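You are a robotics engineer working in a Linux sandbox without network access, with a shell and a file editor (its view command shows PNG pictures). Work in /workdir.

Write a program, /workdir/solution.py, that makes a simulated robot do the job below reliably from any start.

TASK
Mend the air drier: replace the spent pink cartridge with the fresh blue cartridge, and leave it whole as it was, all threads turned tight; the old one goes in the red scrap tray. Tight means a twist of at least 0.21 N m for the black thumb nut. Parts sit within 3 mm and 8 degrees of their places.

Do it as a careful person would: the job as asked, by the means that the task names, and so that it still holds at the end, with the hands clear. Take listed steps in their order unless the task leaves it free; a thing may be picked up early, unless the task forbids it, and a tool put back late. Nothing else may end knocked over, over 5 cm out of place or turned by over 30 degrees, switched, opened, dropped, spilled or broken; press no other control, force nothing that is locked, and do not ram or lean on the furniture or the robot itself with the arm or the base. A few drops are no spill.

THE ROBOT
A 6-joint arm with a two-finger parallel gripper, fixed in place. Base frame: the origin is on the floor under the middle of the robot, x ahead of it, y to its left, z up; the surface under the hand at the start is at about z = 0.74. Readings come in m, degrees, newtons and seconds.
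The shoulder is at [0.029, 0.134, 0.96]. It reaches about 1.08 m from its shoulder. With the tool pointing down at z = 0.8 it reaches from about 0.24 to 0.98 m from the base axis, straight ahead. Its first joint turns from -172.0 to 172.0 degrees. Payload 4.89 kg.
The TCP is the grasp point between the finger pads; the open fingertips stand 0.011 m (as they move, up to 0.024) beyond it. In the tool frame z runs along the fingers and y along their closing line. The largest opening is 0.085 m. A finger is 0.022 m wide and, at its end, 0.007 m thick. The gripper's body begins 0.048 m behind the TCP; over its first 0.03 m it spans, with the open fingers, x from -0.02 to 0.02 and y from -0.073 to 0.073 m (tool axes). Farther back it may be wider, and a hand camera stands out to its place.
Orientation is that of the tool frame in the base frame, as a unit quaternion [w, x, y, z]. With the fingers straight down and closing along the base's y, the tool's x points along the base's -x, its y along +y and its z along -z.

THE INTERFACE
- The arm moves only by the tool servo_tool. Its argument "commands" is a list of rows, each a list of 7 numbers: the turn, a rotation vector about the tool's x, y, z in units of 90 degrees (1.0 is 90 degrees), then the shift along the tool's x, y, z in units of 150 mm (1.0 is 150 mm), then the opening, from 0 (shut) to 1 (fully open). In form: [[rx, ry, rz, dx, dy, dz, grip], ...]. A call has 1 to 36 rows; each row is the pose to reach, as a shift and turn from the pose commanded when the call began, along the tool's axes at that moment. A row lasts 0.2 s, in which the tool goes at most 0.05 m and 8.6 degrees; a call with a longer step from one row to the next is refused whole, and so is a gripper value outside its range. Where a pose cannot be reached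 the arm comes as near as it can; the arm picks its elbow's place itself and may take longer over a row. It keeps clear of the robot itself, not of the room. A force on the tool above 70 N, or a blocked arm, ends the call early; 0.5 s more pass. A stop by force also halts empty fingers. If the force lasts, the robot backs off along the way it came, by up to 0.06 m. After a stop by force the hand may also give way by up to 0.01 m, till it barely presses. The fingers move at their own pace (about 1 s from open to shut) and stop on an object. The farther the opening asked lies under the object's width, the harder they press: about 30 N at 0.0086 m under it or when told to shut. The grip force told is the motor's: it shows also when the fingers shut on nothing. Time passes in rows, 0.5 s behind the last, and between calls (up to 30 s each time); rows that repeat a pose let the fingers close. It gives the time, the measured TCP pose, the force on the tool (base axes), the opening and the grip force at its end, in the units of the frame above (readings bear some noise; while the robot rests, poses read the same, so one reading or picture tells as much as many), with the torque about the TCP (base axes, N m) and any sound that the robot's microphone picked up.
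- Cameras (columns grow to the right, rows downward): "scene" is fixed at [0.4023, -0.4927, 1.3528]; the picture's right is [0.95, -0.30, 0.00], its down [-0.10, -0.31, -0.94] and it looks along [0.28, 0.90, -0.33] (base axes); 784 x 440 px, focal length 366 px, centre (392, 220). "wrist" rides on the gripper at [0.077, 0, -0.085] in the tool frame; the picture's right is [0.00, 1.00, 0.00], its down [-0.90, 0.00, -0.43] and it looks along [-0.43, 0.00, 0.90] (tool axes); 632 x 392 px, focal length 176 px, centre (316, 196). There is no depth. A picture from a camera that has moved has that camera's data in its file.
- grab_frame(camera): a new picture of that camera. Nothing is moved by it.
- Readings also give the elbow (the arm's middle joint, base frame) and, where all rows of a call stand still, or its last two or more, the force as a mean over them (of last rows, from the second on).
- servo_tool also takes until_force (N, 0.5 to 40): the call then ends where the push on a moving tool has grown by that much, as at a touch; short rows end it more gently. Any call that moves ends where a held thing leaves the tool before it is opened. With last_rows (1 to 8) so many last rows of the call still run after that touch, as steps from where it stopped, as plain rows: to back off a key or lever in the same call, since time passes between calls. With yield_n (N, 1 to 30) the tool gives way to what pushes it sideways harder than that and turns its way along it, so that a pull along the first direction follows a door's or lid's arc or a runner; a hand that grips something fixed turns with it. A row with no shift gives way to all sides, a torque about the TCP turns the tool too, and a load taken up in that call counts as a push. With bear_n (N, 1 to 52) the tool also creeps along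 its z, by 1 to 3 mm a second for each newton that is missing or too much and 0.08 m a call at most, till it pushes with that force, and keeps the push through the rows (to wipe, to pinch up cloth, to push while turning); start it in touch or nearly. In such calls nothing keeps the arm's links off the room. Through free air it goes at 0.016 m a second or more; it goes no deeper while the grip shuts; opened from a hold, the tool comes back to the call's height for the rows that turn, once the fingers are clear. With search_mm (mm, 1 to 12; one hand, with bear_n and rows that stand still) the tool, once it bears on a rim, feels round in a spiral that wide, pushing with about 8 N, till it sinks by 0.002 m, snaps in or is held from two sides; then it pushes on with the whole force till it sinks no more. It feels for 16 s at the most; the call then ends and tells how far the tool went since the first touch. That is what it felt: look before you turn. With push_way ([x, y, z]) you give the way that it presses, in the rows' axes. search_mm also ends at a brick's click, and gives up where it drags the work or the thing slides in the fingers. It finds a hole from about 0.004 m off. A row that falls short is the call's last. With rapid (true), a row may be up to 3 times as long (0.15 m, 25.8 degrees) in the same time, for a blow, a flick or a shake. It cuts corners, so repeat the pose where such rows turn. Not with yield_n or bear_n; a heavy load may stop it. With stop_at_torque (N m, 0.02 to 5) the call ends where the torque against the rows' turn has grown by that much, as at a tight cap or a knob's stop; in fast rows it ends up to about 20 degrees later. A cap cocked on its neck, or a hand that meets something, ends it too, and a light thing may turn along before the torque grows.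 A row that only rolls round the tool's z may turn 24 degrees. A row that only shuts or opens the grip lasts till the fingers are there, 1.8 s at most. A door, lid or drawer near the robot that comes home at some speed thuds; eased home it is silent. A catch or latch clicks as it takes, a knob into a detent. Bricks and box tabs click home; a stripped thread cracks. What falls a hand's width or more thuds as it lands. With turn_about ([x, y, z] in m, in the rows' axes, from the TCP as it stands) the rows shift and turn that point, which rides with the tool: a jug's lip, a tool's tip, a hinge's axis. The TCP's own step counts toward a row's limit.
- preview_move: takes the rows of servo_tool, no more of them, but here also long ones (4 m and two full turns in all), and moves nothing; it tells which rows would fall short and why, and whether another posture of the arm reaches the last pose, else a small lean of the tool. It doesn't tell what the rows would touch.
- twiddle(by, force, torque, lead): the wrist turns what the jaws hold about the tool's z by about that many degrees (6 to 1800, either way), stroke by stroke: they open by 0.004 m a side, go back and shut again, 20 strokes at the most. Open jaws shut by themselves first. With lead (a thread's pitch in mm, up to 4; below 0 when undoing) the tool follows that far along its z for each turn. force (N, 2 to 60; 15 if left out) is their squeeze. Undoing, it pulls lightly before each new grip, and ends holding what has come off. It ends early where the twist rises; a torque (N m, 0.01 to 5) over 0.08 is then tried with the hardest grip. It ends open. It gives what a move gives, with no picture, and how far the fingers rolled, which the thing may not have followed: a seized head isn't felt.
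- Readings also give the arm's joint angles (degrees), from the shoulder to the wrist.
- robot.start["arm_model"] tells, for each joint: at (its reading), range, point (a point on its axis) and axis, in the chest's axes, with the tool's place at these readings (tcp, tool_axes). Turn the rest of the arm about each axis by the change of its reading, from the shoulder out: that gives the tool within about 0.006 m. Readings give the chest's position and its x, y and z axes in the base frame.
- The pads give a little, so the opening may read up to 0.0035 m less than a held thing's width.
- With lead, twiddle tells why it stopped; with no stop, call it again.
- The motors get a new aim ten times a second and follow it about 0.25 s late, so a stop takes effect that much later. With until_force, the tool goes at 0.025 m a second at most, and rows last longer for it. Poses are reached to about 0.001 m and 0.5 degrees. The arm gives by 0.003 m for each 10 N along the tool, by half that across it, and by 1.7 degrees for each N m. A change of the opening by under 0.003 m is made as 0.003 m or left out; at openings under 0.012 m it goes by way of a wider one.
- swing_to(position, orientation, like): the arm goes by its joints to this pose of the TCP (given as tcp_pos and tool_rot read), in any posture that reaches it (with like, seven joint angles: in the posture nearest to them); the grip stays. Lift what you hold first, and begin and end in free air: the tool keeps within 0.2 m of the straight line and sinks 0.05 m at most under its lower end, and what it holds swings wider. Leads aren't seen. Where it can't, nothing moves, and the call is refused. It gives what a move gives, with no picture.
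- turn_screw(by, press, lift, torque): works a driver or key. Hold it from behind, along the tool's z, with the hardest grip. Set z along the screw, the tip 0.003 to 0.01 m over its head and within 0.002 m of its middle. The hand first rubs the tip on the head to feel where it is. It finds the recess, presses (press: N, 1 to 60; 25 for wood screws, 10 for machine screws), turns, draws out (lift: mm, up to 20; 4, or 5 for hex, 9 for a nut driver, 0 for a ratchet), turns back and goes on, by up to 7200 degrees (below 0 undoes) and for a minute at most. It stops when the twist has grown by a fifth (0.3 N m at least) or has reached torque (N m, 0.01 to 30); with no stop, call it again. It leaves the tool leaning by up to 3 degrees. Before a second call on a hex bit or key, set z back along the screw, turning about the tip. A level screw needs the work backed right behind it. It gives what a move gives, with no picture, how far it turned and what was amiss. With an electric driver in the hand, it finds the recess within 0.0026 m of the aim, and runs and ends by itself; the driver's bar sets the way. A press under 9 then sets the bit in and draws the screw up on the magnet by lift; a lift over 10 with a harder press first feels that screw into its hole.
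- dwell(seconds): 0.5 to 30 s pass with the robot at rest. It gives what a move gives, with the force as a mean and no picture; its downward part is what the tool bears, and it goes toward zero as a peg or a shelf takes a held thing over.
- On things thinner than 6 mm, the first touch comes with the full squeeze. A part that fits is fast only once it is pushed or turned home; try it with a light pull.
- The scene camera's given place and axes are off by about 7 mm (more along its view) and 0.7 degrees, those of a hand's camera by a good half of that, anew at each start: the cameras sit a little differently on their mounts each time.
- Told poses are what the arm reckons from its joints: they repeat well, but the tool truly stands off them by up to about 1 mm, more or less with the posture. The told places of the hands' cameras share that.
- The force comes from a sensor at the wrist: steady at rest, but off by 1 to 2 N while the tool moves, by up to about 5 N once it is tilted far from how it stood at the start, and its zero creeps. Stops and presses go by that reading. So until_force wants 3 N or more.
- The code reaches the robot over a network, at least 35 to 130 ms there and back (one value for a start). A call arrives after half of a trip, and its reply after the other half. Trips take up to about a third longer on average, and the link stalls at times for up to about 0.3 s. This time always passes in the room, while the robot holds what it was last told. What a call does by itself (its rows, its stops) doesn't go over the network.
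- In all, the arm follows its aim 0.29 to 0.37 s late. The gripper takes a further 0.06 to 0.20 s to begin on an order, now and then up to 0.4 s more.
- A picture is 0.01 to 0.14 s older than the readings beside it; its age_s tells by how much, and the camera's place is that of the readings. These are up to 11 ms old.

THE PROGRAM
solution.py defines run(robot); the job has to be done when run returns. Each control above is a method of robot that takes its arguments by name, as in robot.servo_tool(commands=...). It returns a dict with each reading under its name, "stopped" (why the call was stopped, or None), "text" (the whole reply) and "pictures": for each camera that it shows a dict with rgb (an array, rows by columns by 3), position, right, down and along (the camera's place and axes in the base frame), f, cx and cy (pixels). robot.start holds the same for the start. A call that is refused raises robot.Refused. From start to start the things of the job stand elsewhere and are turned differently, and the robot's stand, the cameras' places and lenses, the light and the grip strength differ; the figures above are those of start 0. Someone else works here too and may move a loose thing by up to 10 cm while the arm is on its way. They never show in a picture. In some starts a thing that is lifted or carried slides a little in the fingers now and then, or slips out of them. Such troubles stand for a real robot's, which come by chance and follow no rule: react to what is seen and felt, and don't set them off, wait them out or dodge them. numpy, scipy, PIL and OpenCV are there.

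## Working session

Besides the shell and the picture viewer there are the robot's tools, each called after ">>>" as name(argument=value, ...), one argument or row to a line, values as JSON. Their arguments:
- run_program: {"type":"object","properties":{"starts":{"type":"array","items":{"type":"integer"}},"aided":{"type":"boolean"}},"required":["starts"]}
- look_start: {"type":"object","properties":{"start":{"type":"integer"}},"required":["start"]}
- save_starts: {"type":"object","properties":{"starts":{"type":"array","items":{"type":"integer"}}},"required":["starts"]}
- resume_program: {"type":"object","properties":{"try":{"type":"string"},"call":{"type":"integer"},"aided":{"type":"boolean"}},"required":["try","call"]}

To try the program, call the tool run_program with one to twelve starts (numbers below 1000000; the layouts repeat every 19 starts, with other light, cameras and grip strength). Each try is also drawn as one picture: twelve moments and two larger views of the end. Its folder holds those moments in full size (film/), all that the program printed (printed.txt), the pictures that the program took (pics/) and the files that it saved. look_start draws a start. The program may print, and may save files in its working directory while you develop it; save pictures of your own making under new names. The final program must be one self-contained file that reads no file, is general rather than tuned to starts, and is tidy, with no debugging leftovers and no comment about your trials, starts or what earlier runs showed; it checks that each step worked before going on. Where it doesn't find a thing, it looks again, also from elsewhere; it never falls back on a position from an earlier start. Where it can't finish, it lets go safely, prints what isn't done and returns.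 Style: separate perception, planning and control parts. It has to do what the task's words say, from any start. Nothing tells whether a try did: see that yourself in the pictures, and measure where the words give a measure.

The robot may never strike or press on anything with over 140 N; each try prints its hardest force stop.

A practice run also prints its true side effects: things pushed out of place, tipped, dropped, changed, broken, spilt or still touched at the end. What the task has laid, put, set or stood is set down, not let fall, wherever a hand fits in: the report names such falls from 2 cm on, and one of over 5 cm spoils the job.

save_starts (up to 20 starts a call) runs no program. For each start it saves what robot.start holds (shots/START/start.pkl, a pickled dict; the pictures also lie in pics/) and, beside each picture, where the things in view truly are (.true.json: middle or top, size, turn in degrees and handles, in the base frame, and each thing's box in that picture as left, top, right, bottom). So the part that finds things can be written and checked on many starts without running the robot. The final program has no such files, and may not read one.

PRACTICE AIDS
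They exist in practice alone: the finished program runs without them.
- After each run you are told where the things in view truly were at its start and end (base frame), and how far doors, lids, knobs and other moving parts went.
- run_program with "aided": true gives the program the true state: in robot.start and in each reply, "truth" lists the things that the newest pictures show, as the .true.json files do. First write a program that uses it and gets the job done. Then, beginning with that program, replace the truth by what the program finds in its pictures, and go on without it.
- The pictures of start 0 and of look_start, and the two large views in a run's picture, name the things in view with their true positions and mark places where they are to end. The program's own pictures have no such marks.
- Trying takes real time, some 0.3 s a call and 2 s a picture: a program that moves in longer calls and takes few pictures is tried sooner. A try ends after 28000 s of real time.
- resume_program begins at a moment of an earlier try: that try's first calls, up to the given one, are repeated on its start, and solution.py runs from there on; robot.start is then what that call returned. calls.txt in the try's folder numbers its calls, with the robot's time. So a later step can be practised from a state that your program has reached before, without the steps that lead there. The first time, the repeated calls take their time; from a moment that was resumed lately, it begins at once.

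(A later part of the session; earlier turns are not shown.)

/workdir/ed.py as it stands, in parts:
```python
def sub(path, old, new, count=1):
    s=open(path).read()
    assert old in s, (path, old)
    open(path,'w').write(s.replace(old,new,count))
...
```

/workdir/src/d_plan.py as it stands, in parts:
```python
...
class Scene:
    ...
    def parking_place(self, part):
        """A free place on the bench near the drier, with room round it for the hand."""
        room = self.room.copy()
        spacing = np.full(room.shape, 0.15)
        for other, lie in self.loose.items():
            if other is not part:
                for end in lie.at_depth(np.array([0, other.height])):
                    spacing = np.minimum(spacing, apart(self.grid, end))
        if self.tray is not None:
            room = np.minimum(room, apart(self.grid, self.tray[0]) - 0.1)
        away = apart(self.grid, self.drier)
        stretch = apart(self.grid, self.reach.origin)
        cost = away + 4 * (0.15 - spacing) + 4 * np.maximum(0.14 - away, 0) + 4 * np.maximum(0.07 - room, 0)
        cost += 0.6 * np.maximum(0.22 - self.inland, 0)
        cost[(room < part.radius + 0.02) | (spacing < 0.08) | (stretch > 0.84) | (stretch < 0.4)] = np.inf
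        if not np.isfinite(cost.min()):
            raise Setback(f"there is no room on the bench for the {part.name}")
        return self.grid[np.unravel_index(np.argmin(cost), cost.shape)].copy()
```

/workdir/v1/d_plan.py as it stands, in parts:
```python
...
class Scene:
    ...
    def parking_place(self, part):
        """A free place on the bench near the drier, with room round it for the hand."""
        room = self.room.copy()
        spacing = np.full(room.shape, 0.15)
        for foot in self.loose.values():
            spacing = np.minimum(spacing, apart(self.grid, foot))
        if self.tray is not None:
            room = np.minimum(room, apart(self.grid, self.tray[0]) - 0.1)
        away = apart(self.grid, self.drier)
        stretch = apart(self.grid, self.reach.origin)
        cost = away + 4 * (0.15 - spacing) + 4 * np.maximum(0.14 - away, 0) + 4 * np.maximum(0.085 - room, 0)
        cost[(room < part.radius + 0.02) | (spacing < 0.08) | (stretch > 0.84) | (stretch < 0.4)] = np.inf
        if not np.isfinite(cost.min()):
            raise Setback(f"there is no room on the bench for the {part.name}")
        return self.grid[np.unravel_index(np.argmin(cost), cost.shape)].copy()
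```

```bash
cd /workdir && cat src/b_percept.py src/c_percept2.py
```

```text
# ----------------------------------------------------------------------------------------------
# Perception
# ----------------------------------------------------------------------------------------------

class View:
    """A picture, with the place and axes of its camera."""

    def __init__(self, picture, place=None, axes=None):
        rgb = np.asarray(picture["rgb"], np.float32)
        grey = rgb.mean(axis=2)
        typical = np.median(rgb[grey >= np.median(grey)], axis=0)
        self.rgb = rgb / typical
        self.focal = picture["f"]
        self.centre = np.array([picture["cx"], picture["cy"]]) - 0.5
        self.place = np.asarray(picture["position"]) if place is None else place
        self.axes = np.column_stack([picture[k] for k in ("right", "down", "along")]) if axes is None else axes
        self.hidden = np.zeros(grey.shape, bool)
        self._images = {}

    def _image(self, key, make):
        if key not in self._images:
            self._images[key] = make()
        return self._images[key]

    @cached_property
    def smooth(self):
        return cv2.GaussianBlur(self.rgb, (0, 0), 0.7)

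    @cached_property
    def relative(self):
        """The colours as multiples of those of the plain bench nearby."""
        plain = (self.feature("tint") < 0.15) & (self.feature("light") > 0.5)
        bench = np.clip(np.where(plain[..., None], self.smooth, 0.9) * 150, 0, 255).astype(np.uint8)
        return self.smooth * 150 / cv2.GaussianBlur(cv2.medianBlur(bench, 71).astype(np.float32), (0, 0), 5)

    def feature(self, name):
        """An image that is high where the picture has this look."""
        r, g, b = np.moveaxis(self.smooth, 2, 0)
        grey = self._image("light", lambda: (r + g + b) / 3)
        return self._image(name, {
            "light": lambda: grey,
            "dark": lambda: -grey,
            "blue": lambda: (b - (r + g) / 2) / (grey + 0.15),
            "pink": lambda: np.minimum(r - g, 2.5 * (b - g)) / (grey + 0.15),
            "red": lambda: (r - g - 3 * np.maximum(b - g, 0)) / (grey + 0.15),
            "brass": lambda: np.minimum(g - b, r - b) / (grey + 0.15),
            "tint": lambda: (self.smooth.max(axis=2) - self.smooth.min(axis=2)) / (grey + 0.15),
        }[name])

    def likeness(self, look):
        """From -1 to 1, how much each pixel has this look; 0 where the hand is in the way."""
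        def make():
            shade, cool = self.relative.mean(axis=2), self.relative[..., 2] - self.relative[..., 0]
            if look in ("blue", "pink", "brass"):
                image = self.feature(look) / {"blue": 0.2, "pink": 0.07, "brass": 0.18}[look] - 1.5
            else:
                image = {"dark": np.minimum((0.62 - shade) / 0.12, (0.25 - self.feature("tint")) / 0.1),
                         "light": np.minimum((shade - 1.04) / 0.05, (0.25 - self.feature("tint")) / 0.1),
                         "clear": np.min([cool / 0.025 - 1, (0.25 - cool) / 0.05, (shade - 0.6) / 0.1], axis=0)}[look]
            return np.clip(image, -1, 1) * ~self.hidden

        return self._image(("like", look), make)

    def edges(self, blur):
        """Two images: the cosine and the sine of twice each edge's direction, fading to 0 off the edges."""
        def make():
            dx, dy = (cv2.Scharr(self.smooth, -1, *order) / 32 for order in ((1, 0), (0, 1)))
            strongest = ndimage.maximum_filter((dx ** 2 + dy ** 2).mean(axis=2), 3) + 0.012 ** 2
            return [ndimage.gaussian_filter(image.mean(axis=2) / strongest * ~self.hidden, blur)
                    for image in (dy ** 2 - dx ** 2, -2 * dx * dy)]

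        return self._image(("edges", blur), make)

    def hide(self, centres, radii):
        """Mark what these spheres cover together as hidden."""
        rims = centres[:, None] + radii[:, None, None] * (heading(np.arange(0.0, 360, 45)) @ self.axes.T)
        hull = cv2.convexHull(np.clip(self.project(rims.reshape(-1, 3)), -4000, 4000).astype(np.int32))
        self.hidden |= cv2.fillConvexPoly(np.zeros(self.hidden.shape, np.uint8), hull, 1) > 0

    def project(self, points):
        local = (points - self.place) @ self.axes
        depth = np.where(local[..., 2:] > 1e-3, local[..., 2:], 1e-9)
        return self.centre + self.focal * local[..., :2] / depth

    def sample(self, image, points, outside=np.nan):
        """The values of an image where these points of the room appear in it."""
        return read_pixels(image, self.project(points), outside)


def read_pixels(image, pixels, outside=np.nan):
    return ndimage.map_coordinates(image, [pixels[..., 1], pixels[..., 0]], order=1, cval=outside,
                                   output=np.float32)


def level_grid(middle, half_width, cell, z):
    """Points of a level square, as rows by columns by 3."""
    steps = np.arange(-round(half_width / cell), round(half_width / cell) + 1) * cell
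    x, y = np.meshgrid(middle[0] + steps, middle[1] + steps, indexing="ij")
    return np.stack([x, y, np.full_like(x, z)], axis=-1)


def peaks(score, grid, threshold, spacing, count):
    """The best separate maxima of a score over a grid, as (point, score)."""
    score, found = np.nan_to_num(score, nan=-np.inf), []
    while len(found) < count and score.max() > threshold:
        best = np.unravel_index(np.argmax(score), score.shape)
        found.append((grid[best].copy(), float(score[best])))
        score = np.where(apart(grid, grid[best]) < spacing, -np.inf, score)
    return found


def find_driers(views, bench):
    """Likely feet of the drier: a pink column on a dark block, under a dark nut."""
    grid = level_grid((0.0, 0.0), 1.1, 0.008, bench)
    score = np.zeros(grid.shape[:2])
    for view in views:
        pink = np.clip(view.feature("pink") / 0.15, 0, 1)
        dark = np.clip((0.6 - view.feature("light")) / 0.3, 0, 1)
        column = np.mean([view.sample(pink, grid + UP * z, 0) for z in np.linspace(0.06, 0.115, 5)], axis=0)
        block = np.mean([view.sample(dark, grid + UP * 0.02 + 0.04 * way, 0)
                         for way in heading(np.arange(0.0, 360, 45))], axis=0)
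        score += column * (0.2 + block) * (0.4 + view.sample(dark, grid + UP * (DRIER_TOP - 0.006), 0))
    score[apart(grid, (0, 0)) < 0.25] = 0
    return [point for point, _ in peaks(score, grid, 0.12, 0.1, 3)]


def find_tops(view, part, near, within, z):
    """Places at height z where the round top of a standing part shows, best first."""
    cell = 0.001 if within < 0.05 else 0.002
    margin = part.radius + 0.012
    grid = level_grid(near, within + margin, cell, z - face_shape(part)[1] / 2)
    offsets = level_grid((0, 0), margin, cell, 0)
    radius = apart(offsets, (0, 0))
    sector = np.floor(np.degrees(np.arctan2(offsets[..., 1], offsets[..., 0])) % 360 / 30)

    def sector_means(image, inner, outer):
        masks = [((sector == k) & (radius >= inner) & (radius <= outer)).astype(np.float32) for k in range(12)]
        return np.array([cv2.filter2D(image, -1, mask / mask.sum()) for mask in masks])

    flat = view.sample(view.feature(part.looks), grid)
    seen = ndimage.minimum_filter(np.isfinite(flat), int(2 * part.radius / cell))
    flat = np.nan_to_num(flat)
    face = sector_means(flat, 0.55 * part.radius, 0.85 * part.radius)
    if part.looks in ("dark", "light"):
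        around = sector_means(flat, part.radius + 0.003, part.radius + 0.008)
        contrast = np.sort(face - around, axis=0)
        score = contrast[1:6].mean(axis=0) - face.std(axis=0) / 2
    else:
        rim = sector_means(flat, part.radius - 0.0015, part.radius + 0.0025)
        score = np.sort(face - rim, axis=0)[1:6].mean(axis=0) * (face.min(axis=0) > 0.1)
    score[~seen | (apart(grid, near) > within)] = 0
    threshold = {"dark": 0.2, "light": 0.03, "blue": 0.1, "pink": 0.04}[part.looks]
    return [(at_height(point, z), value) for point, value in peaks(score, grid, threshold, part.radius, 3)]


def outline(view, top, axis, radius, length, count=72):
    """Points on the rims of a cylinder that bound it in a view, with their outward image normals."""
    first = unit(np.cross(axis, [0.3, 0.9, 0.1]))
    turn = np.linspace(0, 2 * np.pi, count, endpoint=False)[:, None]
    spokes = np.cos(turn) * first + np.sin(turn) * np.cross(axis, first)
    facing = spokes @ (view.place - top) > radius
    points = top + radius * spokes - length * facing[:, None] * axis
    pixels = view.project(points)
    along = view.project(points + 1e-4 * np.cross(axis, spokes)) - pixels
    normals = unit(np.column_stack([along[:, 1], -along[:, 0]]))
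    outward = view.project(points + 1e-4 * spokes) - pixels
    return points, normals * np.sign((normals * outward).sum(axis=1, keepdims=True))


def find_edges(image, pixels, normals, within, least):
    """Along each normal, the steepest fall of the image; and whether there is one."""
    steps = np.arange(-within - 2, within + 2.01, 0.25)
    profile = read_pixels(image, pixels[:, None] + normals[:, None] * steps[:, None])
    fall = np.nan_to_num(-4 * ndimage.gaussian_filter1d(profile, 2.0, axis=1, order=1))
    index = 8 + np.argmax((fall * (1 - 0.5 * (steps / (within + 2)) ** 2))[:, 8:-8], axis=1)
    before, peak, after = (fall[np.arange(len(index)), index + k] for k in (-1, 0, 1))
    shift = np.clip(0.5 * (before - after) / np.minimum(before - 2 * peak + after, -1e-9), -1, 1)
    return pixels + normals * (steps[index] + 0.25 * shift)[:, None], peak > least


EDGE_FALL = {"dark": 0.04, "light": 0.012, "blue": 0.04, "pink": 0.02}


def face_shape(part):
    """Radius and length of the cylinder that shows the part's look from above."""
    if part is NUT:
        return part.pieces[0][:2]
    return (part.radius, 0.0015) if part.looks == "light" else (part.radius - 0.0015, 0.0)


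def refine_top(view, part, top):
    """Fit the outline of a standing part; gives its top and the share of the outline that fits."""
    radius, length = face_shape(part)
    image, share = view.feature(part.looks), 0.0
    for within in (4, 2.5, 1.5):
        points, normals = outline(view, top, UP, radius, length)
        edges, good = find_edges(image, view.project(points), normals, within, EDGE_FALL[part.looks])

        def misfit(x):
            moved = view.project(points + [x[0] / 1000, x[1] / 1000, 0])
            return np.append((((moved - edges) * normals).sum(axis=1) + x[2]) * good, x[2])

        fit = least_squares(misfit, np.zeros(3), loss="cauchy", f_scale=0.4)
        top = top + [fit.x[0] / 1000, fit.x[1] / 1000, 0]
        share = np.mean(good & (np.abs(fit.fun[:-1]) < 0.7))
    return top, share


class HandCamera:
    """The wrist camera, with a correction of its mount."""

    def __init__(self):
        self.correction = np.zeros(6)

    def mount(self, tool, correction=None):
        """Place and axes of the camera for a tool pose."""
        correction = self.correction if correction is None else correction
        turn = Rotation.from_rotvec(correction[3:], degrees=True).as_matrix()
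        return tool.place + tool.axes @ (CAMERA_PLACE + correction[:3] / 1000), tool.axes @ CAMERA_AXES @ turn

    def view(self, picture, tool):
        return View(picture, *self.mount(tool))

    def calibrate(self, shots, top):
        """Fit the mount and the nut's place to (view, tool pose, first guess of the nut's top) triples."""
        def misfit(x, sightings):
            errors = [x[:3] / 12, x[3:6] / 1.5, x[8:] / 2]
            for view, tool, offsets, normals, edges, good in sightings:
                view.place, view.axes = self.mount(tool, x[:6])
                pixels = view.project(offsets + top + [x[6] / 1000, x[7] / 1000, 0])
                errors.append((((pixels - edges) * normals).sum(axis=1) + x[8]) * good)
            return np.concatenate(errors)

        x = np.append(self.correction, np.zeros(3))
        for round_, within in enumerate((3, 3, 2, 1.5)):
            sightings = []
            for view, tool, guess in shots:
                seen = guess if round_ == 0 else top + [x[6] / 1000, x[7] / 1000, 0]
                points, normals = outline(view, seen, UP, *face_shape(NUT))
                edges, good = find_edges(view.feature("dark"), view.project(points), normals, within,
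                                         EDGE_FALL["dark"])
                sightings.append((view, tool, points - seen, normals, edges, good))
            x = least_squares(misfit, x, args=(sightings,), loss="soft_l1" if round_ == 0 else "cauchy",
                              f_scale=0.5).x
            errors = misfit(x, sightings)[7:]
        self.correction = x[:6]
        fitting = (np.abs(errors) < 0.8) & np.concatenate([s[-1] for s in sightings])
        return top + [x[6] / 1000, x[7] / 1000, 0], fitting.reshape(len(shots), -1).mean(axis=1)


def bare_bench(view):
    """The pixels that show a plain grey surface."""
    grey = view.feature("light")
    level = cv2.medianBlur(np.clip(grey * 160, 0, 255).astype(np.uint8), 41) / 160
    slope = ndimage.gaussian_gradient_magnitude(grey, 1.0)
    return (np.abs(grey - level) < 0.12) & (slope < 0.018) & (grey > 0.5) & (view.feature("tint") < 0.1)


def map_bench(view, drier, cell=0.005):
    """A grid on the bench round the drier; at each point the distance to the nearest thing, and to the bench's rim."""
    grid = level_grid(drier, 0.45, cell, drier[2])
    labels, _ = ndimage.label(ndimage.binary_opening(bare_bench(view), iterations=1))
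    pixels = view.project(grid)
    patch = ndimage.map_coordinates(labels, [pixels[..., 1], pixels[..., 0]], order=0)
    beside = patch[(apart(grid, drier) < 0.15) & (patch > 0)]
    if not beside.size:
        raise Setback("the bench was not seen clearly")
    free = patch == np.bincount(beside).argmax()
    specks, count = ndimage.label(~free)
    free |= (np.bincount(specks.ravel(), minlength=count + 1) < 6)[specks]
    hull = cv2.convexHull(np.argwhere(free.T).astype(np.int32))
    whole = cv2.fillConvexPoly(np.zeros(free.shape, np.uint8), hull, 1)
    return grid, *(ndimage.distance_transform_edt(np.pad(mask, 1))[1:-1, 1:-1] * cell for mask in (free, whole))


def find_leaflet(view, drier):
    """The two ends of the foot of the cream leaflet that leans behind the drier, and the way it leans."""
    grid = level_grid(drier, 0.45, 0.005, drier[2])
    r, g, b = (view.sample(channel, grid, 0) for channel in cv2.split(cv2.GaussianBlur(view.rgb, (0, 0), 1.5)))
    away = unit(at_height(drier - view.place, 0))
    warmth = (r + g - 2 * b) / (g + 0.01)
    plain = np.median(warmth[(g > 0.7) & (apart(grid, drier - 0.1 * away) < 0.12)])
    mask = (warmth > plain + 0.09) & (r - g < 0.2) & (g > 0.7) & ((grid - drier) @ away > -0.05)
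    mask = ndimage.binary_opening(mask, iterations=2)
    labels, count = ndimage.label(ndimage.binary_dilation(mask, iterations=6))
    if not count:
        return None
    points = grid[mask & (labels == np.bincount(labels[mask]).argmax())]
    if len(points) < 300:
        return None
    hull = cv2.convexHull(points[:, :2].astype(np.float32))
    corners = [at_height(c, drier[2]) for c in cv2.approxPolyDP(hull, 0.012, True)[:, 0]]
    edges = []
    for start, end in zip(corners, corners[1:] + corners[:1]):
        inward = unit(np.cross(UP, end - start))
        inward *= np.sign((points.mean(axis=0) - start) @ inward)
        edges.append((apart(start, end) * (inward @ away), start, end, inward))
    return max(edges, key=lambda edge: edge[0])[1:]


def find_block(view, drier):
    """The azimuth of the long side of the drier's dark block."""
    offsets = level_grid((0, 0), 0.07, 0.002, BLOCK_TOP).reshape(-1, 3)
    dark = view.sample(view.likeness("dark"), drier + offsets, 0)
    return max(np.arange(0.0, 180, 3), key=lambda angle: dark[beyond(offsets, angle, BLOCK_SIZE) < 0].mean())


def find_tray(view, near, within, bench):
    """Middle and azimuth of the red tray, by matching its rim."""
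    cell = 0.004
    votes = np.where(view.feature("red") > 0.45, 1.0, -1.0) * ~view.hidden
    grid = level_grid(near, within + 0.12, cell, bench + TRAY_RIM * 0.7)
    flat = view.sample(votes, grid, 0)
    offsets = level_grid((0, 0), 0.12, cell, 0)
    best = (0.0, None, 0.0)
    for angle in np.arange(0.0, 180, 5):
        out = beyond(offsets, angle, TRAY_SIZE)
        inside, around = out < 0, (out > 0.004) & (out < 0.02)
        score = cv2.filter2D(flat, -1, (inside / inside.sum() - 0.5 * around / around.sum()).astype(np.float32))
        score[apart(grid, near) > within] = -1
        index = np.unravel_index(np.argmax(score), score.shape)
        if score[index] > best[0]:
            best = (score[index], at_height(grid[index], bench), angle)
    return best[1:] if best[0] > 0.6 else None
```

```bash
cd /workdir && cat src/c_percept3.py src/z_dev.py build.sh exp.sh ed.py lg.py t10.py
```

```text
def visible(part, lie, eye, points):
    """Which of these points of a part its own opaque pieces do not hide from the eye."""
    rays = points[:, None] + unit(eye - points)[:, None] * np.geomspace(0.001, 0.05, 8)[:, None] - lie.top
    depth = -rays @ lie.axis
    out = np.linalg.norm(rays + depth[..., None] * lie.axis, axis=-1)
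    free, start = np.ones(len(points), bool), 0.0
    for radius, length, look in part.pieces:
        if look != "clear":
            free &= ~((out < radius - 0.00005) & (depth > start) & (depth < start + length)).any(axis=1)
        start += length
    return free


def sketch(part, lie, eye):
    """What the eye sees of a part: (points, short steps along) of its edges, and (points, areas) by look."""
    toward = eye - lie.top
    first = unit(toward - (toward @ lie.axis) * lie.axis + 1e-9)
    second = np.cross(lie.axis, first)
    turn = np.linspace(0, 2 * np.pi, 24, endpoint=False)[:, None]
    spokes, rounds = np.cos(turn) * first + np.sin(turn) * second, np.cos(turn) * second - np.sin(turn) * first
    rings, lines, patches, start = set(), [], {}, 0.0
    for radius, length, look in part.pieces:
        count = int(length / 0.008) + 1
        middles = lie.at_depth(start + (np.arange(count) + 0.5) * length / count)
        graze = min(1.0, radius / max(toward @ first, 1e-9))
        for side in (-1, 1):
            lines.append((middles + radius * (graze * first + side * np.sqrt(1 - graze ** 2) * second),
                          np.tile(lie.axis * length / count, (count, 1))))
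        wall = (middles[:, None] + radius * spokes[::2]).reshape(-1, 3)
        surfaces = [(wall, np.tile(spokes[::2], (count, 1)) * radius * length / count)]
        for depth, outward in ((start, lie.axis), (start + length, -lie.axis)):
            rings.add((radius, round(depth, 4)))
            if look != "clear":
                rings.add((BORE_RADIUS, round(depth, 4)))
                surfaces.append((lie.at_depth(depth) + 0.7 * radius * spokes[::2], outward * radius ** 2 / 2))
        for points, normals in surfaces:
            areas = np.maximum((unit(eye - points) * normals).sum(axis=1), 0) * visible(part, lie, eye, points)
            patches.setdefault(look, []).append((points[areas > 0], areas[areas > 0]))
        start += length
    lines += [(lie.at_depth(depth) + radius * spokes, rounds * radius * turn[1]) for radius, depth in sorted(rings)]
    points, steps = map(np.concatenate, zip(*lines))
    seen = visible(part, lie, eye, points)
    return (points[seen], steps[seen]), {look: [*map(np.concatenate, zip(*both))] for look, both in patches.items()}


def match(views, part, lie, shifts, blur=0.0):
    """For each shift of the part from this lie: how well the views show its edges, and its colours."""
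    edge, colour = np.zeros(len(shifts)), np.zeros(len(shifts))
    for view in views:
        (points, steps), patches = sketch(part, lie, view.place)
        way = (view.project(points + steps / 2) - view.project(points - steps / 2)) @ [1, 1j]
        weights = way ** 2 / (np.abs(way) + 1e-9) / np.abs(way).sum()
        pixels = view.project(points + shifts[:, None])
        cosine, sine = (read_pixels(image, pixels, 0) for image in view.edges(blur))
        edge += cosine @ weights.real + sine @ weights.imag
        shares = {look: np.sqrt(areas.sum()) + 1e-9 for look, (_, areas) in patches.items()}
        for look, (points, areas) in patches.items():
            likeness = view.sample(view.likeness(look), points + shifts[:, None], 0)
            colour += likeness @ areas / shares[look] / sum(shares.values())
    return edge / len(views), colour / len(views)


def polish(views, part, lie):
    """Fit the place and axis of a part to the views; gives its lie and the score of the fit."""
    middle = lie.at_depth(part.height / 2)
    first = unit(np.cross(lie.axis, [0.3, 0.9, 0.1]))
    turns = np.array([first, np.cross(lie.axis, first)]) / max(part.radius, part.height / 2)

    def varied(x):
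        axis = unit(lie.axis + x[3:] / 1000 @ turns)
        return Lie(middle + x[:3] / 1000 + axis * part.height / 2, axis)

    def score(x):
        edge, colour = match(views, part, varied(x), np.zeros((1, 3)), 0.5)
        return edge[0] + 0.3 * colour[0]

    options = {"initial_simplex": 1.5 * np.eye(6, 5, -1), "xatol": 0.1, "fatol": 0.002, "maxfev": 250}
    fit = minimize(lambda x: -score(x), np.zeros(5), method="Nelder-Mead", options=options)
    return varied(fit.x), -fit.fun


def suspects(views, part, near, within, bench):
    """Points of the bench over which the views agree on the part's colours."""
    cell, found = 0.005, []
    looks = {look for _, _, look in part.pieces}
    for z in {round(part.rise(0) - 0.003, 3), part.radius}:
        grid = level_grid(near, within, cell, bench + z)
        votes = np.mean([np.max([view.sample(view.likeness(look), grid, 0) for look in looks], axis=0)
                         for view in views], axis=0)
        size = 2 * int(0.7 * part.radius / cell) + 1
        score = ndimage.uniform_filter(votes, size) - 0.7 * ndimage.uniform_filter(votes, 3 * size + 2)
        found += peaks(score, grid, 0.35, 0.04, 4)
    return [at_height(point, bench) for point, _ in found]


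def find_part(views, part, points, spread):
    """Lies near rest within spread of these points, each with the score of its fit to the views, best first."""
    shifts = level_grid((0, 0), spread, 0.003, 0).reshape(-1, 3)
    step = 15 if part.height > 0.05 else 30

    def best(options, count):
        return sorted(options, key=lambda option: -option[1])[:count]

    def options_at(point):
        for lean in part.leans:
            for azimuth in np.arange(0.0, 360, step if 0 < lean < 180 else 360):
                lie = Lie.resting(part, point, lean, azimuth)
                edge, colour = match(views, part, lie, shifts, 1.2)
                score = edge + 0.2 * colour
                yield lie.shifted(shifts[score.argmax()]), score.max()

    options = [option for point in points for option in best(options_at(point), 2 if len(points) > 1 else 4)]
    return best([polish(views, part, lie) for lie, _ in best(options, 6)], 6)


def right_way_round(part, lie, last):
    """Tell the like ends of a pad or cartridge apart: the top is the higher, or the farther from where it stood."""
    way = UP if part is PAD or lie.lean < 45 else at_height(lie.at_depth(part.height / 2) - last, 0)
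    return lie if part in (NUT, HOOD) or lie.axis @ way >= 0 else Lie(lie.at_depth(part.height), -lie.axis)


def find_slide(view, part, lie):
    """How far a held part has slid down from this lie."""
    slides = np.arange(-0.005, part.slack + 0.003, 0.0005)
    edge, _ = match([view], part, lie, -UP * slides[:, None], 1.2)
    return slides[edge.argmax()]




# ---- development logger ----
np.set_printoptions(suppress=True)
import pickle as _pickle, time as _time, traceback as _tb, inspect as _inspect
_log = open("dev.txt", "w")
_shots = []
def _say(*a):
    _log.write(" ".join(str(x) for x in a) + "\n"); _log.flush()
_SHORT = {"black thumb nut": "nut", "clear drier hood": "hood", "felt pad": "pad", "spent pink cartridge": "pink", "fresh blue cartridge": "blue", "red bowl seal": "seal", "red scrap tray": "tray"}
class _Robot:
    def __init__(s, r):
        s._r = r; s.start = r.start; s.Refused = r.Refused; s.n = 0; s.job = None; s.last = r.start; s.tr = set()
    def __getattr__(s, name):
        f = getattr(s._r, name)
        def call(**k):
            where = ">".join(x.function for x in _inspect.stack(0)[1:9][::-1] if x.function not in ("_follow", "run", "mend", "_core_run", "call", "wrapped", "<module>", "_run_code", "_run_module_as_main") and "solution" in x.filename + "solution")
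            where = ">".join(where.split(">")[-5:])
            try:
                r = f(**k)
            except Exception as e:
                _say("REFUSED", where, name, e); raise
            s.n += 1
            if name == "grab_frame":
                j = s.job
                p = r["pictures"][k["camera"]]
                _shots.append(dict(n=s.n, where=where, cam=k["camera"], pic={a: (cv2.imencode(".png", b)[1] if a == "rgb" else b) for a, b in p.items()}, reading={a: b for a, b in s.last.items() if a != "pictures"}, corr=j.camera.correction.copy(), truth=r.get("truth"),
                                   grasp=j.grasp and (j.grasp.part.name, j.grasp.top, j.grasp.tilt), drier=j.scene and j.scene.drier))
                _say(s.n, where, "PIC", k["camera"])
            elif "tcp_pos" in r:
                s.last = r
                P = Pose.from_reading(r)
                extra = [l for l in r["text"].split("\n") if not l.startswith(("t:", "tcp_pos", "tool_rot", "ft_force", "mean force", "moment", "grip_width", "finger_force", "joint", "elbow", "chest"))]
                extra = " | ".join(extra).replace("the force on the tool changed by as much as was asked; the commanded pose now lies on the row's line, as far along as the tool got", "TOUCH")
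                _say(s.n, f"t={r['t']}", where, r["tcp_pos"], np.round(P.angles, 1), "F", r.get("mean force", r["ft_force"]), "w", r["grip_width"], r["finger_force"], extra)
            if r.get("truth"):
                now = [(_SHORT[t["name"]], tuple(t["centre"]), t.get("tilt")) for t in r["truth"] if t["name"] in _SHORT]
                new = [x for x in now if x not in s.tr]
                s.tr = set(now) | {x for x in s.tr if x[0] not in [y[0] for y in now]}
                if new: _say("      T", new)
            return r
        return call
_core_run = run
def run(robot):
    r = _Robot(robot)
    init = Job.__init__
    def wrapped(self, rb):
        r.job = self; init(self, rb)
    Job.__init__ = wrapped
    sinit = Setback.__init__
    def sw(self, *a):
        _say("SETBACK", *a); sinit(self, *a)
    Setback.__init__ = sw
    try:
        _core_run(r)
    except Exception:
        _say(_tb.format_exc()); raise
    finally:
        j = r.job
        if j.scene: _say("drier", j.scene.drier, "corr", j.camera.correction, "cpu", _time.process_time())
        _pickle.dump(_shots, open("shots.pkl", "wb"))
#!/bin/bash
cd /workdir
cat src/[a-y]_*.py > core.py
if [ "$1" = final ]; then cp core.py solution.py; else cat core.py src/z_dev.py > solution.py; fi
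python3 -c "import solution"
#!/bin/bash
# usage: exp.sh file.py  -> solution.py = core + dev + experiment
cd /workdir
cat src/[a-y]_*.py > core.py
cat core.py src/z_dev.py "$1" > solution.py
python3 -c "import solution"
def sub(path, old, new, count=1):
    s=open(path).read()
    assert old in s, (path, old)
    open(path,'w').write(s.replace(old,new,count))
def cut(path, start, end=None):
    s=open(path).read(); i=s.index(start); j=s.index(end,i) if end else len(s)
    return s[i:j]
A,B,C2,C3,P,K='src/a_head.py','src/b_percept.py','src/c_percept2.py','src/c_percept3.py','src/d_plan.py','src/e_control.py'
import sys,re
def short(l):
    l=l.rstrip().replace('persist>','').replace('carry>','').replace('follow','').replace('the commanded pose is now the measured one','').replace("stopped in row","row")
    l=re.sub(r"[\[\]\(\)',]",'',l); l=re.sub(r' +',' ',l); l=re.sub(r'(?<![\d.])(-?)0\.',r'\1.',l)
    return l[:200]
run=sys.argv[1]; L=open(f'/workdir/runs/{run}/dev.txt').read().split('\n')
if len(sys.argv)>3 and sys.argv[2]!='s':
    a,b=int(sys.argv[2]),int(sys.argv[3]); n=0
    for l in L:
        m=re.match(r'(\d+) ',l)
        if m: n=int(m[1])
        if a<=n<=b: print(short(l))
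else:
    before,after=(int(sys.argv[3]),int(sys.argv[4])) if len(sys.argv)>3 else (6,6)
    keep=set()
    for i,l in enumerate(L):
        if l.startswith(('SETBACK','Traceback','REFUSED')) and 'no room there' not in l: keep|=set(range(i-before,i+after+1))
    last=-1
    for i in sorted(keep):
        if 0<=i<len(L):
            if i!=last+1: print('...')
            print(short(L[i])); last=i
from falls import *
import time
def scene_of(r):
    S=load(r); d=S[-1]['drier']; n=int(r.split('start')[1])%19
    R=Reach(pickle.load(open(f'shots/{n}/start.pkl','rb'))); sc=Scene(R,d)
    V=[view_of(dict(s,corr=S[-1]['corr'])) for s in S[:6]]
    sc.grid,sc.room,sc.inland=map_bench(V[0],d); sc.block=find_block(V[1],d); sc.leaflet=find_leaflet(V[1],d)
    sc.tray=next(filter(None,(find_tray(v,d,0.5,d[2]) for v in V)))
    b=[t['centre'] for s in S[:6] for t in s['truth'] if 'blue' in t['name']][0]
    sc.loose[FRESH]=Lie.standing(FRESH,at_height(b,d[2]))
    return sc,V,S
if __name__=='__main__':
    ims=[]
    for r in sys.argv[1:]:
        sc,V,S=scene_of(r); im=S[0]['pic']['rgb'].copy()
        for p in (NUT,HOOD,PAD):
            f=sc.parking_place(p); sc.loose[p]=Lie.standing(p,f)
            cv2.putText(im,p.name.split()[-1][0],tuple(V[0].project(f).astype(int)+[-4,4]),0,0.6,(255,255,0),2)
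        ims.append(im[40:340,100:532])
    sheet(ims,4,'pics/a.png',0.9)
```

```bash
cd /workdir && python3 - <<'E'
from ed import *
sub(P,"4 * np.maximum(0.07 - room, 0)","4 * np.maximum(0.085 - room, 0)")
E
./build.sh && ls runs | tail -20
```

```text
012_start19
012_start24
012_start26
012_start31
013_start15
013_start3
013_start4
013_start8
014_start1
014_start12
014_start13
014_start14
014_start16
014_start17
014_start18
014_start31
014_start40
014_start5
014_start7
014_start9
```

>>> run_program(
  starts=[5,12,16,31,3,4,8,15],
  aided=true,
)

```text
start 5: the program ran to its end; ended at 497 s after 150 calls; force stops 0; side effects: none; picture: runs/015_start5/film.png
truly, at the start (base frame, m): red bowl seal middle [0.324, 0.762, 0.77], turned -45.0 degrees; fresh blue cartridge middle [0.109, 0.945, 0.782], turned 123.0 degrees; clear drier hood middle [0.324, 0.762, 0.828], turned -45.0 degrees; black thumb nut middle [0.324, 0.762, 0.895], turned -45.0 degrees; spent pink cartridge middle [0.324, 0.762, 0.828], turned -45.0 degrees; drier scrap top [0.543, 0.571, 0.744], turned -42.0 degrees
truly, at the end (base frame, m): red bowl seal middle [0.324, 0.762, 0.77], turned -45.0 degrees; felt pad middle [0.324, 0.762, 0.781], turned -45.0 degrees; fresh blue cartridge middle [0.206, 0.803, 0.761], turned 72.0 degrees; felt pad middle [0.219, 0.652, 0.744], turned -44.0 degrees; clear drier hood middle [0.345, 0.602, 0.797], turned -45.0 degrees; black thumb nut middle [0.154, 0.773, 0.75], turned 110.0 degrees; spent pink cartridge middle [0.543, 0.57, 0.786], turned -45.0 degrees; drier scrap top [0.543, 0.571, 0.744], turned -42.0 degrees; leaflet middle [0.436, 0.931, 0.873], turned -57.0 degrees
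Setback: the fresh cartridge has left the fingers.
Setback: the fresh cartridge has left the fingers.
Setback: the fingers cannot get round the fallen fresh cartridge.
Setback: the fingers cannot get round the fallen fresh cartridge.
Setback: the fingers cannot get round the fallen fresh cartridge.
Setback: the fingers cannot get round the fallen fresh cartridge.
Setback: the fingers cannot get round the fallen fresh cartridge.
Setback: the fingers cannot get round the fallen fresh cartridge.
Setback: the fingers cannot get round the fallen fresh cartridge.
Setback: the fingers cannot get round the fallen fresh cartridge.
Setback: the fingers cannot get round the fallen fresh cartridge.
Setback: the fingers cannot get round the fallen fresh cartridge.
Setback: the fingers cannot get round the fallen fresh cartridge.
Setback: the fingers cannot get round the fallen fresh cartridge.
Setback: the fingers cannot get round the fallen fresh cartridge.
Setback: the fingers cannot get round the fallen fresh cartridge.
Setback: the fingers cannot get round the fallen fresh cartridge.
Setback: the fingers cannot get round the fallen fresh cartridge.
Setback: the fingers cannot get round the fallen fresh cartridge.
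Setback: the fingers cannot get round the fallen fresh cartridge.
Setback: the fingers cannot get round the fallen fresh cartridge.
Setback: the fingers cannot get round the fallen fresh cartridge.
Stuck: the drier is not ready for the felt pad.
Stuck: the drier is not ready for the hood.
Stuck: the drier is not ready for the thumb nut.
Not done: fit the fresh cartridge; fit the felt pad; fit the hood; fit the thumb nut.

start 12: the program ran to its end; ended at 687 s after 144 calls; force stops 0; side effects: none; picture: runs/015_start12/film.png
truly, at the start (base frame, m): red bowl seal middle [0.833, -0.253, 0.77], turned -135.0 degrees; fresh blue cartridge middle [0.967, -0.246, 0.782], turned 142.0 degrees; clear drier hood middle [0.833, -0.253, 0.828], turned -135.0 degrees; black thumb nut middle [0.833, -0.253, 0.895], turned -135.0 degrees; spent pink cartridge middle [0.833, -0.253, 0.828], turned -135.0 degrees; drier scrap top [0.642, -0.472, 0.744], turned -132.0 degrees
truly, at the end (base frame, m): red bowl seal middle [0.833, -0.253, 0.77], turned -135.0 degrees; fresh blue cartridge middle [0.833, -0.252, 0.828], turned 142.0 degrees; clear drier hood middle [0.834, -0.254, 0.828], turned -135.0 degrees; black thumb nut middle [0.833, -0.253, 0.895], turned -35.0 degrees; spent pink cartridge middle [0.641, -0.473, 0.786], turned -130.0 degrees; drier scrap top [0.642, -0.472, 0.744], turned -132.0 degrees
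The drier is mended.

start 16: the program ran to its end; ended at 712 s after 157 calls; force stops 0; side effects: none; picture: runs/015_start16/film.png
truly, at the start (base frame, m): red bowl seal middle [0.833, -0.253, 0.77], turned -135.0 degrees; fresh blue cartridge middle [0.956, -0.247, 0.782], turned 86.0 degrees; clear drier hood middle [0.833, -0.253, 0.828], turned -135.0 degrees; black thumb nut middle [0.833, -0.253, 0.895], turned -135.0 degrees; spent pink cartridge middle [0.833, -0.253, 0.828], turned -135.0 degrees; drier scrap top [0.642, -0.472, 0.744], turned -132.0 degrees
truly, at the end (base frame, m): red bowl seal middle [0.833, -0.253, 0.77], turned -135.0 degrees; fresh blue cartridge middle [0.833, -0.253, 0.828], turned 87.0 degrees; clear drier hood middle [0.833, -0.253, 0.828], turned -129.0 degrees; black thumb nut middle [0.833, -0.253, 0.895], turned -39.0 degrees; spent pink cartridge middle [0.641, -0.473, 0.786], turned -129.0 degrees; drier scrap top [0.642, -0.472, 0.744], turned -132.0 degrees
Setback: the spent cartridge has left the fingers.
The drier is mended.

start 31: the program ran to its end; ended at 681 s after 142 calls; force stops 0; side effects: none; picture: runs/015_start31/film.png
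truly, at the start (base frame, m): red bowl seal middle [0.833, -0.253, 0.77], turned -135.0 degrees; felt pad middle [0.833, -0.253, 0.781], turned -135.0 degrees; fresh blue cartridge middle [0.967, -0.247, 0.782], turned 142.0 degrees; clear drier hood middle [0.833, -0.253, 0.828], turned -135.0 degrees; black thumb nut middle [0.833, -0.253, 0.895], turned -135.0 degrees; spent pink cartridge middle [0.833, -0.253, 0.828], turned -135.0 degrees; drier scrap top [0.642, -0.472, 0.744], turned -132.0 degrees
truly, at the end (base frame, m): red bowl seal middle [0.833, -0.253, 0.77], turned -135.0 degrees; felt pad middle [0.833, -0.253, 0.781], turned -135.0 degrees; fresh blue cartridge middle [0.833, -0.253, 0.828], turned 142.0 degrees; clear drier hood middle [0.833, -0.254, 0.828], turned -131.0 degrees; black thumb nut middle [0.833, -0.253, 0.895], turned -35.0 degrees; spent pink cartridge middle [0.641, -0.473, 0.786], turned -135.0 degrees; drier scrap top [0.642, -0.472, 0.744], turned -132.0 degrees
The drier is mended.

start 3: the program ran to its end; ended at 653 s after 142 calls; force stops 0; side effects: none; picture: runs/015_start3/film.png
truly, at the start (base frame, m): red bowl seal middle [0.868, -0.288, 0.77], turned -135.0 degrees; fresh blue cartridge middle [0.794, -0.395, 0.782], turned -114.0 degrees; clear drier hood middle [0.868, -0.288, 0.828], turned -135.0 degrees; black thumb nut middle [0.868, -0.288, 0.895], turned -135.0 degrees; spent pink cartridge middle [0.868, -0.288, 0.828], turned -135.0 degrees; drier scrap top [0.677, -0.508, 0.744], turned -132.0 degrees
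truly, at the end (base frame, m): red bowl seal middle [0.868, -0.288, 0.77], turned -135.0 degrees; fresh blue cartridge middle [0.868, -0.288, 0.828], turned -115.0 degrees; clear drier hood middle [0.868, -0.289, 0.828], turned 138.0 degrees; black thumb nut middle [0.868, -0.288, 0.895], turned -37.0 degrees; spent pink cartridge middle [0.677, -0.508, 0.786], turned -131.0 degrees; drier scrap top [0.677, -0.508, 0.744], turned -132.0 degrees
The drier is mended.

start 4: the program ran to its end; ended at 743 s after 167 calls; force stops 0; side effects: none; picture: runs/015_start4/film.png
truly, at the start (base frame, m): red bowl seal middle [0.833, -0.253, 0.77], turned -135.0 degrees; fresh blue cartridge middle [0.671, -0.314, 0.782], turned -104.0 degrees; clear drier hood middle [0.833, -0.253, 0.828], turned -135.0 degrees; black thumb nut middle [0.833, -0.253, 0.895], turned -135.0 degrees; spent pink cartridge middle [0.833, -0.253, 0.828], turned -135.0 degrees; drier scrap top [0.642, -0.472, 0.744], turned -132.0 degrees
truly, at the end (base frame, m): red bowl seal middle [0.834, -0.254, 0.77], turned -135.0 degrees; fresh blue cartridge middle [0.833, -0.254, 0.828], turned -104.0 degrees; clear drier hood middle [0.832, -0.253, 0.828], turned -135.0 degrees; black thumb nut middle [0.833, -0.253, 0.895], turned -38.0 degrees; spent pink cartridge middle [0.641, -0.473, 0.786], turned -135.0 degrees; drier scrap top [0.642, -0.472, 0.744], turned -132.0 degrees
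Setback: the fingers missed the felt pad.
The drier is mended.

start 8: the program ran to its end; ended at 661 s after 143 calls; force stops 0; side effects: none; picture: runs/015_start8/film.png
truly, at the start (base frame, m): red bowl seal middle [0.727, -0.288, 0.77], turned -135.0 degrees; fresh blue cartridge middle [0.735, -0.094, 0.782], turned 174.0 degrees; clear drier hood middle [0.727, -0.288, 0.828], turned -135.0 degrees; black thumb nut middle [0.727, -0.288, 0.895], turned -135.0 degrees; spent pink cartridge middle [0.727, -0.288, 0.828], turned -135.0 degrees; drier scrap top [0.536, -0.508, 0.744], turned -132.0 degrees
truly, at the end (base frame, m): red bowl seal middle [0.727, -0.289, 0.77], turned -135.0 degrees; fresh blue cartridge middle [0.727, -0.289, 0.828], turned 174.0 degrees; clear drier hood middle [0.727, -0.288, 0.828], turned -135.0 degrees; black thumb nut middle [0.727, -0.288, 0.895], turned -46.0 degrees; spent pink cartridge middle [0.535, -0.509, 0.786], turned -135.0 degrees; drier scrap top [0.536, -0.508, 0.744], turned -132.0 degrees
The drier is mended.

start 15: the program ran to its end; ended at 698 s after 156 calls; force stops 0; side effects: none; picture: runs/015_start15/film.png
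truly, at the start (base frame, m): red bowl seal middle [0.727, -0.218, 0.77], turned -135.0 degrees; felt pad middle [0.727, -0.218, 0.781], turned -135.0 degrees; fresh blue cartridge middle [0.833, -0.084, 0.782], turned -91.0 degrees; felt pad middle [0.727, -0.218, 0.874], turned -135.0 degrees; clear drier hood middle [0.727, -0.218, 0.828], turned -135.0 degrees; black thumb nut middle [0.727, -0.218, 0.895], turned -135.0 degrees; spent pink cartridge middle [0.727, -0.218, 0.828], turned -135.0 degrees; drier scrap top [0.536, -0.437, 0.744], turned -132.0 degrees
truly, at the end (base frame, m): red bowl seal middle [0.727, -0.218, 0.77], turned -135.0 degrees; fresh blue cartridge middle [0.727, -0.218, 0.828], turned -91.0 degrees; clear drier hood middle [0.728, -0.219, 0.828], turned -135.0 degrees; black thumb nut middle [0.727, -0.218, 0.895], turned -60.0 degrees; spent pink cartridge middle [0.535, -0.434, 0.786], turned -132.0 degrees; drier scrap top [0.536, -0.437, 0.744], turned -132.0 degrees
Setback: the thumb nut has left the fingers.
The drier is mended.
```

```bash
cd /workdir && python3 lg.py 015_start5 100 150; python3 lg.py 015_start4 s 8 12
```

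```text
100 t=433.5 sweep>study>travel> .2051 .6976 1.07 67.2 .1 .3 F .08 -.31 .17 w .085 .0
101 recover>search_bench>sweep>study>look PIC wrist
102 t=437.4 sweep>study>travel> .3537 .7741 1.0701 167.4 .1 . F .0 -.6 .4 w .085 .1
103 recover>search_bench>sweep>study>look PIC wrist
104 t=448.4 search_bench>study>travel> .1563 .8299 .9541 -29.7 .1 -.2 F .44 -.02 .6 w .085 .0
105 recover>search_bench>study>look PIC wrist
106 t=452.3 search_bench>study>travel> .186 .7487 .9541 70.4 .1 -.2 F -.19 .08 .62 w .085 .0
107 recover>search_bench>study>look PIC wrist
108 t=456.4 search_bench>study>travel> .261 .7922 .9549 170.2 .1 .1 F -.17 -.25 .42 w .085 .0
109 recover>search_bench>study>look PIC wrist
110 fit>fetch>refresh>look PIC wrist
111 t=462.1 fit>fetch>grip> .2609 .7922 .9549 170.2 .1 .1 F -.53 -.23 .27 w .0698 .0
SETBACK the fingers cannot get round the fallen fresh cartridge
112 fit>fetch>refresh>look PIC wrist
113 t=463.7 fit>fetch>grip> .2609 .7922 .9549 170.2 .1 .1 F -.52 -.25 .26 w .0698 .1
SETBACK the fingers cannot get round the fallen fresh cartridge
114 fit>fetch>refresh>look PIC wrist
115 t=465.4 fit>fetch>grip> .2609 .7922 .9549 170.2 .1 .1 F -.49 -.25 .27 w .0698 .1
SETBACK the fingers cannot get round the fallen fresh cartridge
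116 fit>fetch>refresh>look PIC wrist
117 t=466.9 fit>fetch>grip> .2609 .7922 .9549 170.2 .1 . F -.54 -.21 .25 w .0698 .1
SETBACK the fingers cannot get round the fallen fresh cartridge
118 fit>fetch>refresh>look PIC wrist
119 t=468.5 fit>fetch>grip> .2609 .7922 .9549 170.2 .1 .1 F -.56 -.17 .3 w .0698 .0
SETBACK the fingers cannot get round the fallen fresh cartridge
120 fit>fetch>refresh>look PIC wrist
121 t=470.1 fit>fetch>grip> .2609 .7922 .9549 170.2 .1 .1 F -.59 -.2 .31 w .0698 .2
SETBACK the fingers cannot get round the fallen fresh cartridge
122 fit>fetch>refresh>look PIC wrist
123 t=471.8 fit>fetch>grip> .2609 .7922 .9549 170.2 .1 . F -.59 -.17 .28 w .0698 .1
SETBACK the fingers cannot get round the fallen fresh cartridge
124 fit>fetch>refresh>look PIC wrist
125 t=473.4 fit>fetch>grip> .2609 .7922 .9549 170.2 .1 .1 F -.61 -.15 .31 w .0698 .1
SETBACK the fingers cannot get round the fallen fresh cartridge
126 fit>fetch>refresh>look PIC wrist
127 t=475.0 fit>fetch>grip> .2609 .7922 .9549 170.2 .1 .1 F -.63 -.23 .29 w .0698 .0
SETBACK the fingers cannot get round the fallen fresh cartridge
128 fit>fetch>refresh>look PIC wrist
129 t=476.8 fit>fetch>grip> .2609 .7922 .9549 170.2 .1 . F -.56 -.19 .25 w .0698 .0
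SETBACK the fingers cannot get round the fallen fresh cartridge
130 fit>fetch>refresh>look PIC wrist
131 t=478.4 fit>fetch>grip> .2609 .7922 .9549 170.2 .1 .1 F -.6 -.21 .29 w .0698 .0
SETBACK the fingers cannot get round the fallen fresh cartridge
132 fit>fetch>refresh>look PIC wrist
133 t=480.0 fit>fetch>grip> .2609 .7922 .9549 170.2 .1 .1 F -.58 -.2 .28 w .0698 .0
SETBACK the fingers cannot get round the fallen fresh cartridge
134 fit>fetch>refresh>look PIC wrist
135 t=481.6 fit>fetch>grip> .2609 .7922 .9549 170.2 .1 .1 F -.57 -.2 .33 w .0698 .1
SETBACK the fingers cannot get round the fallen fresh cartridge
136 fit>fetch>refresh>look PIC wrist
137 t=483.2 fit>fetch>grip> .2609 .7922 .9549 170.2 .1 .1 F -.55 -.15 .35 w .0698 .0
SETBACK the fingers cannot get round the fallen fresh cartridge
138 fit>fetch>refresh>look PIC wrist
139 t=484.8 fit>fetch>grip> .2609 .7922 .9549 170.2 .1 .1 F -.51 -.12 .33 w .0698 .0
SETBACK the fingers cannot get round the fallen fresh cartridge
140 fit>fetch>refresh>look PIC wrist
141 t=486.4 fit>fetch>grip> .2609 .7922 .9549 170.2 .1 .1 F -.51 -.14 .36 w .0698 .0
SETBACK the fingers cannot get round the fallen fresh cartridge
142 fit>fetch>refresh>look PIC wrist
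143 t=488.0 fit>fetch>grip> .2609 .7922 .9549 170.2 .1 .1 F -.52 -.11 .32 w .0698 .1
SETBACK the fingers cannot get round the fallen fresh cartridge
144 fit>fetch>refresh>look PIC wrist
145 t=489.5 fit>fetch>grip> .2609 .7922 .9549 170.2 .1 .1 F -.53 -.08 .29 w .0698 .0
SETBACK the fingers cannot get round the fallen fresh cartridge
146 fit>fetch>refresh>look PIC wrist
147 t=491.1 fit>fetch>grip> .2609 .7922 .9549 170.2 .1 .1 F -.52 -.1 .35 w .0698 .0
SETBACK the fingers cannot get round the fallen fresh cartridge
148 fit>fetch>refresh>look PIC wrist
149 t=492.7 fit>fetch>grip> .2609 .7922 .9549 170.2 .1 .1 F -.5 -.07 .37 w .0698 .0
SETBACK the fingers cannot get round the fallen fresh cartridge
150 t=497.1 withdraw>travel> .2556 .6399 1.0998 61.4 .3 -. F .07 .02 .23 w .0698 .0
drier .32317929 .76244794 .7396791 corr .16219208 3.104369 -4.85887026 -.4327777 -.02691253 .23700217 cpu 35.550745507

...
84 t=378.9 fit>fetch>grip> .833 -.2532 .9486 -27.3 .1 . F -.4 .35 -.39 w .0699 .1
85 t=382.8 fit>fetch>travel> .8036 -.3885 .8044 -36.6 -.2 .3 F -.48 -.05 -.33 w .0699 .0
86 fit>fetch>refresh>look PIC wrist
87 t=385.9 fit>fetch>take>feel> .8035 -.3881 .7644 -36.6 -.2 .3 F -.3 .0 .1 w .0699 .1
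 T pad .784 -.472 .744 0
88 t=387.6 fit>fetch>take>grip> .8035 -.3881 .7646 -36.6 -. -.3 F -.41 .13 .27 w .0359 .2
89 t=389.3 fetch>take>release>grip> .8035 -.3881 .7645 -36.6 -. -.3 F -.39 .15 .32 w .064 .1
90 t=391.1 take>release>lift> .8033 -.388 .8041 -36.6 -. -.3 F -.5 .5 -.6 w .064 .0
SETBACK the fingers missed the felt pad
91 t=392.6 recover>grip> .8033 -.388 .8041 -36.6 -. -.3 F -.55 .51 -.39 w .0853 .0
92 t=397.7 sweep>study>travel> .843 -.3 1.0712 -137. -.2 .2 F -.54 .09 -.26 w .0853 .2
93 recover>search_bench>sweep>study>look PIC wrist
94 t=401.6 sweep>study>travel> .7148 -.3236 1.0701 -37. .1 .3 F -.57 .15 -.48 w .0853 .0
95 recover>search_bench>sweep>study>look PIC wrist
96 t=405.8 sweep>study>travel> .7495 -.4821 1.0705 63.1 -. . F -.81 .64 .13 w .0853 .1
97 recover>search_bench>sweep>study>look PIC wrist
98 t=417.0 search_bench>study>travel> .82 -.4428 .9319 -141.9 -.2 -.3 F -.18 .0 -.07 w .0853 .0
99 recover>search_bench>study>look PIC wrist
 T pad .833 -.253 .781 0
100 t=421.1 search_bench>study>travel> .7498 -.4402 .9315 -41.9 .1 .3 F -.39 .21 -.47 w .0853 .2
101 recover>search_bench>study>look PIC wrist
```

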